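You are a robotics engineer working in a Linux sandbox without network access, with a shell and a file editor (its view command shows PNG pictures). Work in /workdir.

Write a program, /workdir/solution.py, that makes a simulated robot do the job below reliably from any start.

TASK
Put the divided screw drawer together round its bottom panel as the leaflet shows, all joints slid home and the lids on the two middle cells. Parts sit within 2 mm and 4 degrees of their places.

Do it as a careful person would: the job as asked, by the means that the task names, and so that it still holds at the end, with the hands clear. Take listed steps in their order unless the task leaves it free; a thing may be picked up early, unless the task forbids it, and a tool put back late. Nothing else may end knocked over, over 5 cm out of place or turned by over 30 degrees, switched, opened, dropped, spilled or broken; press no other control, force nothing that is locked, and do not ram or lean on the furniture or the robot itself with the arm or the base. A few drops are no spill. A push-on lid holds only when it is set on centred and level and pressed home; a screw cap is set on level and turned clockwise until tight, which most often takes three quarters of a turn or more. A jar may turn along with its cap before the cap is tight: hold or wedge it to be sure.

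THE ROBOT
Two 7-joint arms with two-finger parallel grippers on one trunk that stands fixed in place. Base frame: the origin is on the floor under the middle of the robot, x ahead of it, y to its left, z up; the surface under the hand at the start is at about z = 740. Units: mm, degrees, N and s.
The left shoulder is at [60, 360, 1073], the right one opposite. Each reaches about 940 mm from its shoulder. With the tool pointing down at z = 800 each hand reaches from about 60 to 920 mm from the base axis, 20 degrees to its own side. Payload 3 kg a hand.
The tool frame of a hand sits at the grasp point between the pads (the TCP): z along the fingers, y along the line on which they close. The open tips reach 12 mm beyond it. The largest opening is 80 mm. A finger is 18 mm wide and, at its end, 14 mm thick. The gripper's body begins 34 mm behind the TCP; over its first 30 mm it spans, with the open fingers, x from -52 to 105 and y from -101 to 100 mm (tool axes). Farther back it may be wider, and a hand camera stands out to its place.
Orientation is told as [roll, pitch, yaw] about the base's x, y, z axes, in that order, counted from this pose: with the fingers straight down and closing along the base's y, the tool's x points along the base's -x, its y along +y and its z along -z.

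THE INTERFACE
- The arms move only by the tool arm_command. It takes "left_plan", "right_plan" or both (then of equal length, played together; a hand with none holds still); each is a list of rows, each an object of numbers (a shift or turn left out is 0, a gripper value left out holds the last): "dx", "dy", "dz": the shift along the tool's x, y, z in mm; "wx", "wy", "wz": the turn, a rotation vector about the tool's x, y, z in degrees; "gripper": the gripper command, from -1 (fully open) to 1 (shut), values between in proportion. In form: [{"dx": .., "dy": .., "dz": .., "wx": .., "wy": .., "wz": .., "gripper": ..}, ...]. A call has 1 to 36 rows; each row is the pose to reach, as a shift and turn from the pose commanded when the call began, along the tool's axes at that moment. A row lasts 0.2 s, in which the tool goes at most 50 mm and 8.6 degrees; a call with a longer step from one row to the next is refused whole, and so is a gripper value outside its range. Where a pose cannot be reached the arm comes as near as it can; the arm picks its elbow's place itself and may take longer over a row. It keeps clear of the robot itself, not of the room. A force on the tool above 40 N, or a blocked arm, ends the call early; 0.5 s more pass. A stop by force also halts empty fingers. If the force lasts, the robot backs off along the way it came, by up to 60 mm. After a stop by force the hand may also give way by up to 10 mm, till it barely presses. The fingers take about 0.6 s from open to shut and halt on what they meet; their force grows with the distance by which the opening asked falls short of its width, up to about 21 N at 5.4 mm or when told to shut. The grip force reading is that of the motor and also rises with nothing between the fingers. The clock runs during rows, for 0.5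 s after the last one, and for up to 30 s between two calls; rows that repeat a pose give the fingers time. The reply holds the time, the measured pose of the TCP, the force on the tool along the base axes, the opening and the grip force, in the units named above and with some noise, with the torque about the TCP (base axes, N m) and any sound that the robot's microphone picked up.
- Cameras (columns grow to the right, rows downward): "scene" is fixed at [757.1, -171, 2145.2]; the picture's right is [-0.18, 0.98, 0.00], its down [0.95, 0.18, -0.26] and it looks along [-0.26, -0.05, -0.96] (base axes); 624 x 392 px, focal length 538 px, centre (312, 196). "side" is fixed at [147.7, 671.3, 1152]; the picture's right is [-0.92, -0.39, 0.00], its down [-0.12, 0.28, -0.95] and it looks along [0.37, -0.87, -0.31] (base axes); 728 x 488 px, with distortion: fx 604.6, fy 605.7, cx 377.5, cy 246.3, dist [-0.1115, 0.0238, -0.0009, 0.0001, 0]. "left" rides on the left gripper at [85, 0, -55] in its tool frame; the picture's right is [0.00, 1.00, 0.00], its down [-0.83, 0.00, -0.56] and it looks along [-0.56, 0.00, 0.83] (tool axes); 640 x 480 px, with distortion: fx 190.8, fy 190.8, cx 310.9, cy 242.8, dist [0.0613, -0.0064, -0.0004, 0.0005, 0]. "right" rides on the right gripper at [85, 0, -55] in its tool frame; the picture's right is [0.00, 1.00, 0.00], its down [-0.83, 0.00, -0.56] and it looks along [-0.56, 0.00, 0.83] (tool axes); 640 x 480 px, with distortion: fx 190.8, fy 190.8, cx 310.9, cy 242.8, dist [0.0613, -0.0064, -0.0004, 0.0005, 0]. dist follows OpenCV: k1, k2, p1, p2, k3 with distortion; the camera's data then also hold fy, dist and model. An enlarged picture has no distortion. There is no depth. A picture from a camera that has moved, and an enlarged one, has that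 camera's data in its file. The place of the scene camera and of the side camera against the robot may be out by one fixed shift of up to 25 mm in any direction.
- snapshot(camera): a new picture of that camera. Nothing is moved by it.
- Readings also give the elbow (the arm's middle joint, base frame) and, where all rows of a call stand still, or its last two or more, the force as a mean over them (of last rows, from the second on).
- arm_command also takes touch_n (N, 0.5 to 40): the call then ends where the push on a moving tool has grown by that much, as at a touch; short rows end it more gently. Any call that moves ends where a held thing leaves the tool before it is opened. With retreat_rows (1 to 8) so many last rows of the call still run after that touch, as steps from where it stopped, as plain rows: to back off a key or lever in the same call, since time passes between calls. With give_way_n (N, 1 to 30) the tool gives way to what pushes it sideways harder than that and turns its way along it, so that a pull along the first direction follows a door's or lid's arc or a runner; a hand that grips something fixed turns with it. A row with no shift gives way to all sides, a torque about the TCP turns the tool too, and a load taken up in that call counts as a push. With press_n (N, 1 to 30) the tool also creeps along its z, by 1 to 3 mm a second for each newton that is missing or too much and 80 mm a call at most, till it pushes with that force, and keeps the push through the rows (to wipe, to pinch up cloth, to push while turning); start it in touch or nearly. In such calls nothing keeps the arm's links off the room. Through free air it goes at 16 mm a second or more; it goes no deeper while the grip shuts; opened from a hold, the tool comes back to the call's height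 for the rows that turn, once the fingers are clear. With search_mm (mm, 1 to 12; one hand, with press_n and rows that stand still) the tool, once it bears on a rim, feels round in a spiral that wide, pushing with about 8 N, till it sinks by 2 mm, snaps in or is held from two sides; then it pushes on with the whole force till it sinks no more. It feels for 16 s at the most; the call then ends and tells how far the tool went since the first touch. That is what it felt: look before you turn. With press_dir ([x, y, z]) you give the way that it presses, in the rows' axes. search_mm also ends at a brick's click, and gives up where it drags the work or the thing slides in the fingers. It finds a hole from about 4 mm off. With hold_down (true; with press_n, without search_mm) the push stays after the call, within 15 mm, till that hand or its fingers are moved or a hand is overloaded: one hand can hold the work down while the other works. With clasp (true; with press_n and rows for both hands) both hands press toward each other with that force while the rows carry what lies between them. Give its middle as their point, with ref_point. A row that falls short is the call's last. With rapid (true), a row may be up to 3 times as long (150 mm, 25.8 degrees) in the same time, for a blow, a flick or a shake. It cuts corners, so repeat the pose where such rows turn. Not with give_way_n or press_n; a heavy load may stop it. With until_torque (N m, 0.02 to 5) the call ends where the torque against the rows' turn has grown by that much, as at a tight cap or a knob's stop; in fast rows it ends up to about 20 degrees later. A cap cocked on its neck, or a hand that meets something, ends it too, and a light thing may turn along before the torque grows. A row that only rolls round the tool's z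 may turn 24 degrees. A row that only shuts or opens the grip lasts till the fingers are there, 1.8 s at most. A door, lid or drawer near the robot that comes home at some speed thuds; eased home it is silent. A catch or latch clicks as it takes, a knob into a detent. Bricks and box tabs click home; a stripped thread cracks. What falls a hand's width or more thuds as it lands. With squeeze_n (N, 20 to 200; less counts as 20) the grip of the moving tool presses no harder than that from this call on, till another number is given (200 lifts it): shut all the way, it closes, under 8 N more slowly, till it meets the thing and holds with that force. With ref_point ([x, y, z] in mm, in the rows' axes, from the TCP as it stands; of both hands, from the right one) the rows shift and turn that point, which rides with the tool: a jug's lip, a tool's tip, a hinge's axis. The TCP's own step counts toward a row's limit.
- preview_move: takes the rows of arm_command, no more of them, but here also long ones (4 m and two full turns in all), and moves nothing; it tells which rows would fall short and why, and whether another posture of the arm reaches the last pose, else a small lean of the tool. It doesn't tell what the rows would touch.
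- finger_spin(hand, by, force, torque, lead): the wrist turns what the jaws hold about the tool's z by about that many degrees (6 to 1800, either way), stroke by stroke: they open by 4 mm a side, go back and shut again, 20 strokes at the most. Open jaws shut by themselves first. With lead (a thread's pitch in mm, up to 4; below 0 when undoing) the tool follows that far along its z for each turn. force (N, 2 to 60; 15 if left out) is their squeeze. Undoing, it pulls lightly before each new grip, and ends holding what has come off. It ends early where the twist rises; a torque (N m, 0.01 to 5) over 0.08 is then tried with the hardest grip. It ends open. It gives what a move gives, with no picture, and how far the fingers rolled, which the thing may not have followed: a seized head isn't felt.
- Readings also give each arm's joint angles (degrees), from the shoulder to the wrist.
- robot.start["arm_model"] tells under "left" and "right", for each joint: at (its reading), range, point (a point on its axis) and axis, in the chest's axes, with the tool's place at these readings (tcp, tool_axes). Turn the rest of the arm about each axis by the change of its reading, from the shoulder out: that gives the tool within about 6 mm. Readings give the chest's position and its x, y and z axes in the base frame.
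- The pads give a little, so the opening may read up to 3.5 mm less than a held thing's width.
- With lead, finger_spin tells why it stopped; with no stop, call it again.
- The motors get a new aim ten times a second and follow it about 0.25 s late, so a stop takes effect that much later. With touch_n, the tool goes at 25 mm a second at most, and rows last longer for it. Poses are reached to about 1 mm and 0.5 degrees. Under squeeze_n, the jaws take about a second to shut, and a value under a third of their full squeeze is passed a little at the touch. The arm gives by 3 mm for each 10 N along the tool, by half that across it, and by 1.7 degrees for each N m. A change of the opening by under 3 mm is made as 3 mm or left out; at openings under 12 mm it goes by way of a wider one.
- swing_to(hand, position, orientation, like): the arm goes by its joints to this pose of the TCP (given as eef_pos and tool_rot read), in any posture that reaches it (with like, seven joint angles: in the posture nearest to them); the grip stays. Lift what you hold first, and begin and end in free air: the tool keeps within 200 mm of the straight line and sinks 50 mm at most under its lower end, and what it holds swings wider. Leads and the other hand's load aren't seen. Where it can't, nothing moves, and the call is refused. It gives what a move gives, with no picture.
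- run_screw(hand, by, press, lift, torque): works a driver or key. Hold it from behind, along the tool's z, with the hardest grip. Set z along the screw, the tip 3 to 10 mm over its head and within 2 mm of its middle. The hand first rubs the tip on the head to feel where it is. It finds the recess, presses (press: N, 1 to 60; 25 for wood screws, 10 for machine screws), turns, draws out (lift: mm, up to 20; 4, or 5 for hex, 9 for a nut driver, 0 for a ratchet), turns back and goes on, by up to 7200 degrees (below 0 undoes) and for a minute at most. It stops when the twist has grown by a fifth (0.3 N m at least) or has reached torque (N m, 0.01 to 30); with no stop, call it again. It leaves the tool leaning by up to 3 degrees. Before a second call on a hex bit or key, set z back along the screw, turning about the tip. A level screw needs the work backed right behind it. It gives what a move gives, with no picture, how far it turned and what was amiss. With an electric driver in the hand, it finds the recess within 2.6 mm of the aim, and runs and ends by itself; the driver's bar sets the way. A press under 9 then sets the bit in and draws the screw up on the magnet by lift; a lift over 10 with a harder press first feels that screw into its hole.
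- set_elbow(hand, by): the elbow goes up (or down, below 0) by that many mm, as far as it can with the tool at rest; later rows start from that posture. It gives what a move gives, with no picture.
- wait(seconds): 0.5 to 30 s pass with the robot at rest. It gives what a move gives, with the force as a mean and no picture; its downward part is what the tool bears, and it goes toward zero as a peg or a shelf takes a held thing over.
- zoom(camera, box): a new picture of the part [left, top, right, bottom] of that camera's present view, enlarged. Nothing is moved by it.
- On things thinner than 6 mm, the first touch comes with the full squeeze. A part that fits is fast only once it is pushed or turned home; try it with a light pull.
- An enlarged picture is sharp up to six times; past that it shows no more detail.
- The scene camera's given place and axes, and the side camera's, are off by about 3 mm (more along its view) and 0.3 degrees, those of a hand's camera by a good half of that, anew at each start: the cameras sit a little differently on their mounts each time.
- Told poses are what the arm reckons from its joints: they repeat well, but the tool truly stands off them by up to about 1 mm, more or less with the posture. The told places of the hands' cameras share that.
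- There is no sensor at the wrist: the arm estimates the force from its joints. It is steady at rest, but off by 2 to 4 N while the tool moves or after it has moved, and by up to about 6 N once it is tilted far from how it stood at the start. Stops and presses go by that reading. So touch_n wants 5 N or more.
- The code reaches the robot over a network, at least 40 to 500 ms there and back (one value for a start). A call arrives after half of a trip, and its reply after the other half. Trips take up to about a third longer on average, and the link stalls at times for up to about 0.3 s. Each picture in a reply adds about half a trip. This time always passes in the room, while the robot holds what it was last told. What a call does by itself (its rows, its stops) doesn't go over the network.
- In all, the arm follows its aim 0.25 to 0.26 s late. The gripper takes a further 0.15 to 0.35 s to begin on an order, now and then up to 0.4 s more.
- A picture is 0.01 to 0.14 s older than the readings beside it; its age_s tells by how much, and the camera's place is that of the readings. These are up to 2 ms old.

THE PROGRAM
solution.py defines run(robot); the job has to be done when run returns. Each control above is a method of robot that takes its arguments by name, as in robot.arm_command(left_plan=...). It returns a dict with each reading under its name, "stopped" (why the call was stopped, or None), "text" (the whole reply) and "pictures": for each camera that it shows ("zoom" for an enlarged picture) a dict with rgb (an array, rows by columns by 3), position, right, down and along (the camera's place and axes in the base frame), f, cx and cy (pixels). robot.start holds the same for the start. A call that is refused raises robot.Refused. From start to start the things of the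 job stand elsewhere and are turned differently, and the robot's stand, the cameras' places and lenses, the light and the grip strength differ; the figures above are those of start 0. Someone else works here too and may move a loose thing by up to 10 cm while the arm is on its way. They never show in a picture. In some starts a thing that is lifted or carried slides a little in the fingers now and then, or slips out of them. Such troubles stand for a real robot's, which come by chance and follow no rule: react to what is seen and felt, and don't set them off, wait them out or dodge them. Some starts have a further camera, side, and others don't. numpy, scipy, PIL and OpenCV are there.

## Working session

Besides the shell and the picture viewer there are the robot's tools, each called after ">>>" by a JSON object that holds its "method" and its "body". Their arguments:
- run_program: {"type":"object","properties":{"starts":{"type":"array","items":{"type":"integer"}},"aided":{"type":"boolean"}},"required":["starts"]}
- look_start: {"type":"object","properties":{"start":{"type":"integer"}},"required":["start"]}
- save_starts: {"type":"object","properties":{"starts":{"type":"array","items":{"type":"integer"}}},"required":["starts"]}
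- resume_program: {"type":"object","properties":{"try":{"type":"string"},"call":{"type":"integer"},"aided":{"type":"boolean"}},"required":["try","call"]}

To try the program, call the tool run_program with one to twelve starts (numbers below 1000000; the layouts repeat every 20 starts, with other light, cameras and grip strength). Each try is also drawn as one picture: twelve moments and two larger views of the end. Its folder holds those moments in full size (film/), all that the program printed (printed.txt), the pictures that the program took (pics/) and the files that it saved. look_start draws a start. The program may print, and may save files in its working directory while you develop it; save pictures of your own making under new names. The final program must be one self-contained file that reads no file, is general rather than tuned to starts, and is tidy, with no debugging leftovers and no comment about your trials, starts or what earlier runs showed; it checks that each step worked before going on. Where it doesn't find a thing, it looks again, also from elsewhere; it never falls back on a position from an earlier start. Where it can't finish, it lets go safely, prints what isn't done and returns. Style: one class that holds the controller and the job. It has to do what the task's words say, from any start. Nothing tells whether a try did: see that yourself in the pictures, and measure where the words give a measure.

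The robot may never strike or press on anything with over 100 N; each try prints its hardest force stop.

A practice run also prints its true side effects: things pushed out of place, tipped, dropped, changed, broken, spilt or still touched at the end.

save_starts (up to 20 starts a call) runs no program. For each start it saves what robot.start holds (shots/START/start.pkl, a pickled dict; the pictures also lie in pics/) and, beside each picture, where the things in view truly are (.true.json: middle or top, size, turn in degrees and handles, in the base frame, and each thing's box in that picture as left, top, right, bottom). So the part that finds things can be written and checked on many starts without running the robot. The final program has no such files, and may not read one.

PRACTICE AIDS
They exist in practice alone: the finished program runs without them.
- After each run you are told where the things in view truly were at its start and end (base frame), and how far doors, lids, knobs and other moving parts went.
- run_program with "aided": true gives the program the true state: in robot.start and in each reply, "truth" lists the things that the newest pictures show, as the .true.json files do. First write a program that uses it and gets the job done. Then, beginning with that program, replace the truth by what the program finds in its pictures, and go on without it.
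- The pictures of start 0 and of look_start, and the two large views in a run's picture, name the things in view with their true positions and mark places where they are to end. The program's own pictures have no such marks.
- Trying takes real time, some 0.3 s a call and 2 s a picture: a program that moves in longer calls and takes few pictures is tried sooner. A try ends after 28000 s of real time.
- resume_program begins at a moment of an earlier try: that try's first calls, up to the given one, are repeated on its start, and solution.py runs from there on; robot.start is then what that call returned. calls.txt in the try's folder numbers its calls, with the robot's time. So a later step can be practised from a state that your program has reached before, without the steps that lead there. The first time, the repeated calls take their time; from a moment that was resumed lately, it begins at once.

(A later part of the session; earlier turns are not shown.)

View /workdir/runs/043_start1010/film.png

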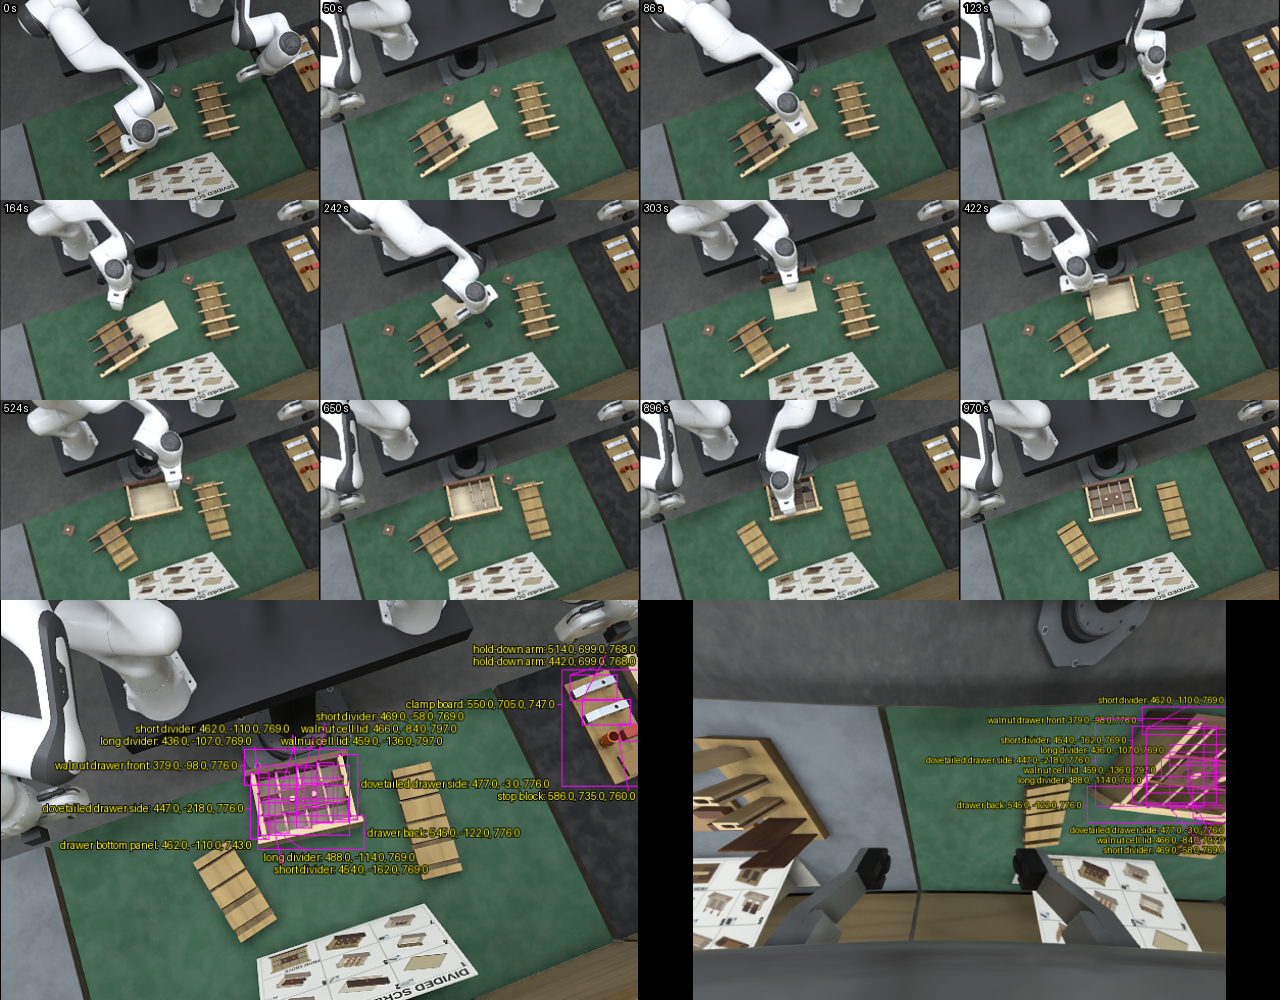

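```bash
cd /workdir && head -5 runs/043_start1010/calls.txt | cut -c1-300; ls runs/043_start1010 | head; for d in runs/041_start* runs/040_start* runs/043_start*; do [ -f $d/calls.txt ] && echo "$d calls=$(wc -l < $d/calls.txt) $(grep -ci 'left the tool\|leaves the tool\|slip\|thud' $d/calls.txt)"; done; cat dev/key.sh dev/brief.sh dev/fin.sh
```

```text
1 3.7 s arm_command
2 5.3 s arm_command
3 5.5 s snapshot
4 7.8 s arm_command
5 7.9 s snapshot
calls.txt
film
film.png
pics
printed.txt
solution.py
runs/041_start1008 calls=455 0
runs/041_start1009 calls=467 0
runs/041_start1013 calls=506 0
runs/041_start1015 calls=438 0
runs/041_start1016 calls=440 0
runs/041_start1017 calls=492 0
runs/041_start1018 calls=466 0
runs/040_start1001 calls=465 0
runs/040_start1002 calls=624 0
runs/040_start1004 calls=480 0
runs/040_start1005 calls=583 0
runs/040_start1006 calls=489 0
runs/040_start1007 calls=455 0
runs/043_start1000 calls=470 0
runs/043_start1003 calls=504 0
runs/043_start1010 calls=541 0
runs/043_start1011 calls=445 0
runs/043_start1012 calls=453 0
runs/043_start1014 calls=437 0
runs/043_start1019 calls=456 0
#!/bin/bash
# key lines of a log
grep -E "^(=====|ENTRY|DOWN|DRAWN|TROUBLE|inward|NOTE|aligned)|strain" $1/log.txt | sed -E 's/target \([^)]*\) //; s/ +/ /g; s/-0\. /0 /g; s/ 0\. / 0 /g' | awk '/^=====/{printf "\n%s:",$0;next}{printf " %s;",$0}' | sed -E 's/===== //; s/(ENTRY|DOWN) [a-z 0-9]+\[/\1 [/g; s/strain 0.00;//g'; echo
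#!/bin/bash
# brief log: drop moves without stops
grep -vE "^   #[0-9]+ view" $1/log.txt | sed -E 's/ T \[[^]]*\]//; s/: the force on the tool changed.*/ TOUCH/; s/ sd \[.*//; s/ +/ /g; s/-0\. /0 /g; s/ 0\. / 0 /g' | cut -c1-190
#!/bin/bash
# last measurement of the drawer
tac $1/log.txt | grep -m1 -B12 -E "^     ?panel" | tac | grep -E "^    " | sed -E 's/ +/ /g; s/short divider /s/; s/long divider /l/; s/ side//; s/\[ /[/; s/ \]/]/' | tr -d '\n'; echo
```

```bash
cd /workdir/dev && ls -t *.py *.sh | head -8; head -40 t35.py; echo ----; head -30 t34.py; cat ../runs/040_start1005/printed.txt; cat ../runs/041_start1018/printed.txt; grep -n "print(" ../solution.py
```

```text
release_041.py
chk.py
final.py
job.py
e.py
job_before_tidy.py
release.py
t35.py
from dbg import *
from scipy.optimize import least_squares
rows=[];E=[]
for r in sorted(glob.glob('../runs/0[23]*')):
    ns=view_numbers(r)
    if not ns or int(r.split('/')[-1][:3])<24: continue
    tr=pickle.load(open(f'{r}/v{ns[-1]:03d}.pkl','rb'))[2]
    if not tr: continue
    th=truth_things(tr); K=lambda k:[t for t in th if t.kind==k]
    if len(K('lid'))<2 or any(abs(t.T[2,3]-797)>1.1 for t in K('lid')): continue
    P=K('panel')[0]; F=P.T@pose(yaw=180*((inv(P.T)@K('front')[0].T)[1,3]>0))
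    m=[min(K(st.kind),key=lambda t:np.linalg.norm((F@st.place-t.T)[:3,3])) for st in STEPS]
    def res(q): return np.array([(inv(F@pose(q[0],q[1],0,q[2]))@t.T-st.place)[:2,3] for t,st in zip(m,STEPS)])
    q=least_squares(lambda q:res(q).ravel(),np.zeros(3)).x; e=res(q)+q[:2]
    rows.append(q); E.append(e); print(r[8:],q.round(1),'worst %.1f'%np.linalg.norm(e,axis=1).max(),STEPS[np.linalg.norm(e,axis=1).argmax()].name)
rows=np.array(rows);E=np.array(E); print(rows.mean(0),rows.std(0))
for k,st in enumerate(STEPS): print(st.name,E[:,k].mean(0),E[:,k].std(0),(E[:,k]-rows[:,:2]).std(0))
----
import pickle,collections,numpy as np
res=pickle.load(open('t33.pkl','rb'))
for name,f in (('old',lambda r:r[5]*min(r[7]/80,1)+.3*r[4]),('new',lambda r:r[6]*min(r[7]/80,1)+.3*r[4]),('sup',lambda r:r[6]),('scan',lambda r:r[4])):
  for n in (0,1,6,12,13):
    t=collections.defaultdict(list); fl=collections.defaultdict(list)
    for r in res:
        if r[2]==n: (t if r[3]<6 else fl)[r[0]].append(f(r)); k=r[1]
    T=sorted(max(v) for v in t.values()); F=sorted(max(v) for v in fl.values())
    print(name,k,len(T),'true',np.round(T[:4],2),'%.2f'%np.mean(T),'false',np.round(F[-4:],2),'gap',np.round(sorted(max(t[k])-max(fl[k]) for k in t if k in fl)[:3],2))
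With 0 of 11 parts in: the fingers did not close on the part
With 1 of 11 parts in: the part slipped out of the fingers
With 4 of 11 parts in: the part slipped out of the fingers
The drawer is put together.
With 9 of 11 parts in: the fingers did not close on the part
The drawer is put together.
528:def footprint(corners):
543:        heights = np.maximum(heights, footprint(corners) * np.float32(corners[:, 2].max()))
563:    return footprint(MAP_POINTS[green]) if green.any() else green
1032:        heights[footprint(points[points[:, 2] < TABLE + 32])] = TABLE + 1
1858:                if ((taken[footprint(apply(lid.T, lid.shape.corners))] > TABLE).any()
2042:                print(f"With {len(self.built) - 1} of {len(STEPS)} parts in: {trouble}")
2046:        print("Not done: " + ", ".join(self.faults) if self.faults else "The drawer is put together.")
```

```bash
cd /workdir && grep -n "^class \|^def \|^import\|^from" solution.py | cut -c1-110 | column -c 200 | head -70; echo; grep -niE "truth|open\(|pickle|\.json|debug|trial|start [0-9]|earlier run|TODO|imwrite|np\.load" solution.py; sed -n 1,40p solution.py
```

```text
"""Puts the divided screw drawer together round its bottom panel.

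All lengths are in mm and all angles in degrees. A pose is a 4 x 4 matrix. A board's own frame lies in its
middle: x along it, y through it towards the inside of the drawer, z up.
"""
from contextlib import suppress
from functools import cache
from itertools import permutations, product
from types import SimpleNamespace as Record

import cv2
import numpy as np
from scipy.spatial.transform import Rotation

TABLE = 740.0
SHOULDER = {"left": np.array([60.0, 360.0]), "right": np.array([60.0, -360.0])}
OTHER = {"left": "right", "right": "left"}


# ---------------------------------------------------------------- poses

def pose(x=0.0, y=0.0, z=0.0, yaw=0.0, pitch=0.0, roll=0.0):
    T = np.eye(4)
    T[:3, :3] = Rotation.from_euler("xyz", [roll, pitch, yaw], degrees=True).as_matrix()
    T[:3, 3] = x, y, z
    return T


DOWN = pose(pitch=180)


def to_pose(step):
    """The pose of a shift and a rotation vector."""
    T = pose(*step[:3])
    T[:3, :3] = Rotation.from_rotvec(np.array(step[3:], float), degrees=True).as_matrix()
    return T


def to_step(T):
    return np.r_[T[:3, 3], Rotation.from_matrix(T[:3, :3]).as_rotvec(degrees=True)]bash: column: command not found
```

```bash
cd /workdir && sed -n 1930,2051p solution.py; for d in runs/040_start* runs/041_start* runs/043_start*; do cmp -s $d/solution.py solution.py && s=same || s=DIFFERENT; echo "$(basename $d) $s: $(tr '\n' '|' < $d/printed.txt)"; done
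```

```text
        if not carry:
            raise Trouble("no hand reaches both the part and its place")
        self.pick(carry)

    def add(self, step):
        """Does one step of the leaflet and checks it."""
        while self.strays:
            self.unload()
            self.rescue(self.strays[0])
        if self.held and self.held.part.kind != step.kind:
            self.unload()
        if len(self.built) == 1:
            self.prepare()
        self.fetch(step)
        held = self.held
        self.insert(step)
        if step.name in WALLS:
            owner = "panel" if step.name == "front" else "front"
            self.draw_up(self.built[owner].T @ inv(PLACES[owner]) @ step.place)
        self.let_go()
        held.part.T = levelled(held.part.T @ pose(yaw=-held.turn), TABLE + 3 + step.place[2, 3])
        self.built[step.name] = held.part
        self.check(held.hand, step.name)

    def check(self, hand, newest=None):
        """Looks the drawer over. The newest part and the lids are put in anew if they do not sit."""
        self.faults = self.inspect(hand)
        loose = [name for name in self.faults if name == newest or name.startswith("lid")]
        self.strays += [self.built.pop(name) for name in loose]
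        if loose:
            raise Trouble("not in its place: " + ", ".join(loose))

    def finish(self):
        """Takes up the play in the joints both ways, which also centres the walls on the panel."""
        for walls in (ENDS, SIDES):
            self.close_up(walls)
            self.check(hand_for(self.frame()[:2, 3]))

    def inspect(self, hand):
        """Presses down what stands proud, closes the dovetails once the short dividers are in, and names the parts
        that are still not in their places."""
        for attempt in range(4):
            errors = self.look_at_drawer(hand, 90 * (attempt % 2))
            faults = [name for name in list(self.built)[1:]
                      if name not in errors or errors[name][:, 2].max() > 2 or np.abs(errors[name]).max() > 5]
            if attempt == 3:
                break
            if faults and faults[0] in errors:
                self.press_down(faults[0], errors[faults[0]])
            elif not faults and "short divider 3" in self.built and attempt < 2 and gaping(errors) > 1.0:
                self.close_up(ENDS)
            elif not faults:
                break
        return faults

    def touch(self, tools, opening, force):
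        """Goes the easiest of the ways (from, to) that an arm can go, or until the fingertips bear that force."""
        heights = height_map(self.ground, self.others(*self.built.values()))
        ways = [(hand, way) for hand, way in product(SHOULDER, tools)
                if above(heights, apply(way[0], hand_points(opening)))
                and abs(wrist_turn(hand, way[0])) < WRIST_RANGE - 6]
        for hand, (start, end) in sorted(ways, key=lambda way: abs(stretch(way[0], way[1][0]) - 520)):
            if self.reaches(hand, [start, end]):
                self.travel(hand, raised(start, 50), opening)
                if not self.move(hand, start, shift=5.0, touch_n=10):
                    self.move(hand, end, shift=2.5, touch_n=force)
                    self.move(hand, raised(start, 5), shift=3.0)
                return self.rise(hand, self.CRUISE)

    def close_up(self, walls):
        """Pushes low on one of these walls until the whole drawer slides, which takes up the dovetails' play."""
        stances = [(t.T @ pose(0, -t.shape.half[1], -1, 90), pose(pitch=-10) @ pose(-9, 0, 12, flip) @ DOWN)
                   for t in map(self.built.get, walls) for flip in (0, 180)]
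        self.touch([[face @ pose(depth) @ stance for depth in (-8, 8)] for face, stance in stances], 80, 15)

    def press_down(self, name, ends):
        part = self.built[name]
        x, _, z = part.shape.half
        along = 0 if part.kind == "lid" else 0.3 * x * np.clip(ends[1, 2] - ends[0, 2], -2, 2)
        self.touch([[part.T @ pose(along, 0, z + 12 + height, turn) @ DOWN for height in (ends[:, 2].max() + 8, -6)]
                    for turn in (0, 180)], 0, 15)

    def recover(self):
        """Gets the hands clear, finds out anew where everything is, and frees the hands."""
        for hand in sorted(SHOULDER, key=lambda hand: -self.tool[hand][2, 3]):
            self.park(hand)
        for part in self.strays:
            self.hunt(part)
        self.survey()
        self.unload()

    def withdraw(self):
        """Stands a part that is still in the fingers on the mat, and takes both hands away."""
        with suppress(Trouble, self.robot.Refused):
            self.unload()
        for hand in SHOULDER:
            with suppress(Trouble, self.robot.Refused):
                self.park(hand)

    def missing(self):
        return [step for step in STEPS if step.name not in self.built]

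    def work(self):
        for troubles in range(15):
            try:
                if troubles:
                    self.recover()
                while self.missing():
                    self.add(self.missing()[0])
                self.finish()
                break
            except (Trouble, self.robot.Refused) as trouble:
                print(f"With {len(self.built) - 1} of {len(STEPS)} parts in: {trouble}")
        else:
            self.faults = [step.name for step in self.missing()] or ["the last check"]
        self.withdraw()
        print("Not done: " + ", ".join(self.faults) if self.faults else "The drawer is put together.")


def run(robot):
    DrawerJob(robot).work()
040_start1001 same: The drawer is put together.|
040_start1002 same: The drawer is put together.|
040_start1004 same: The drawer is put together.|
040_start1005 same: With 0 of 11 parts in: the fingers did not close on the part|With 1 of 11 parts in: the part slipped out of the fingers|With 4 of 11 parts in: the part slipped out of the fingers|The drawer is put together.|
040_start1006 same: The drawer is put together.|
040_start1007 same: The drawer is put together.|
041_start1008 same: The drawer is put together.|
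041_start1009 same: The drawer is put together.|
041_start1013 same: The drawer is put together.|
041_start1015 same: The drawer is put together.|
041_start1016 same: The drawer is put together.|
041_start1017 same: The drawer is put together.|
041_start1018 same: With 9 of 11 parts in: the fingers did not close on the part|The drawer is put together.|
043_start1000 same: The drawer is put together.|
043_start1003 same: The drawer is put together.|
043_start1010 same: The drawer is put together.|
043_start1011 same: The drawer is put together.|
043_start1012 same: The drawer is put together.|
043_start1014 same: The drawer is put together.|
043_start1019 same: The drawer is put together.|
```

```bash
cd /workdir && grep -n "^class \|^import\|^from" solution.py; echo "leftovers: $(grep -ciE 'truth|[^_.a-z]open\(|pickle|\.json|debug|trial|start [0-9]|earlier run|TODO|imwrite|np\.load' solution.py)"; cmp solution.py dev/release_041.py && python -m py_compile solution.py && echo ok
```

```text
6:from contextlib import suppress
7:from functools import cache
8:from itertools import permutations, product
9:from types import SimpleNamespace as Record
11:import cv2
12:import numpy as np
13:from scipy.spatial.transform import Rotation
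1183:class Trouble(Exception):
1187:class Stuck(Trouble):
1191:class DrawerJob:
leftovers: 0
ok
```

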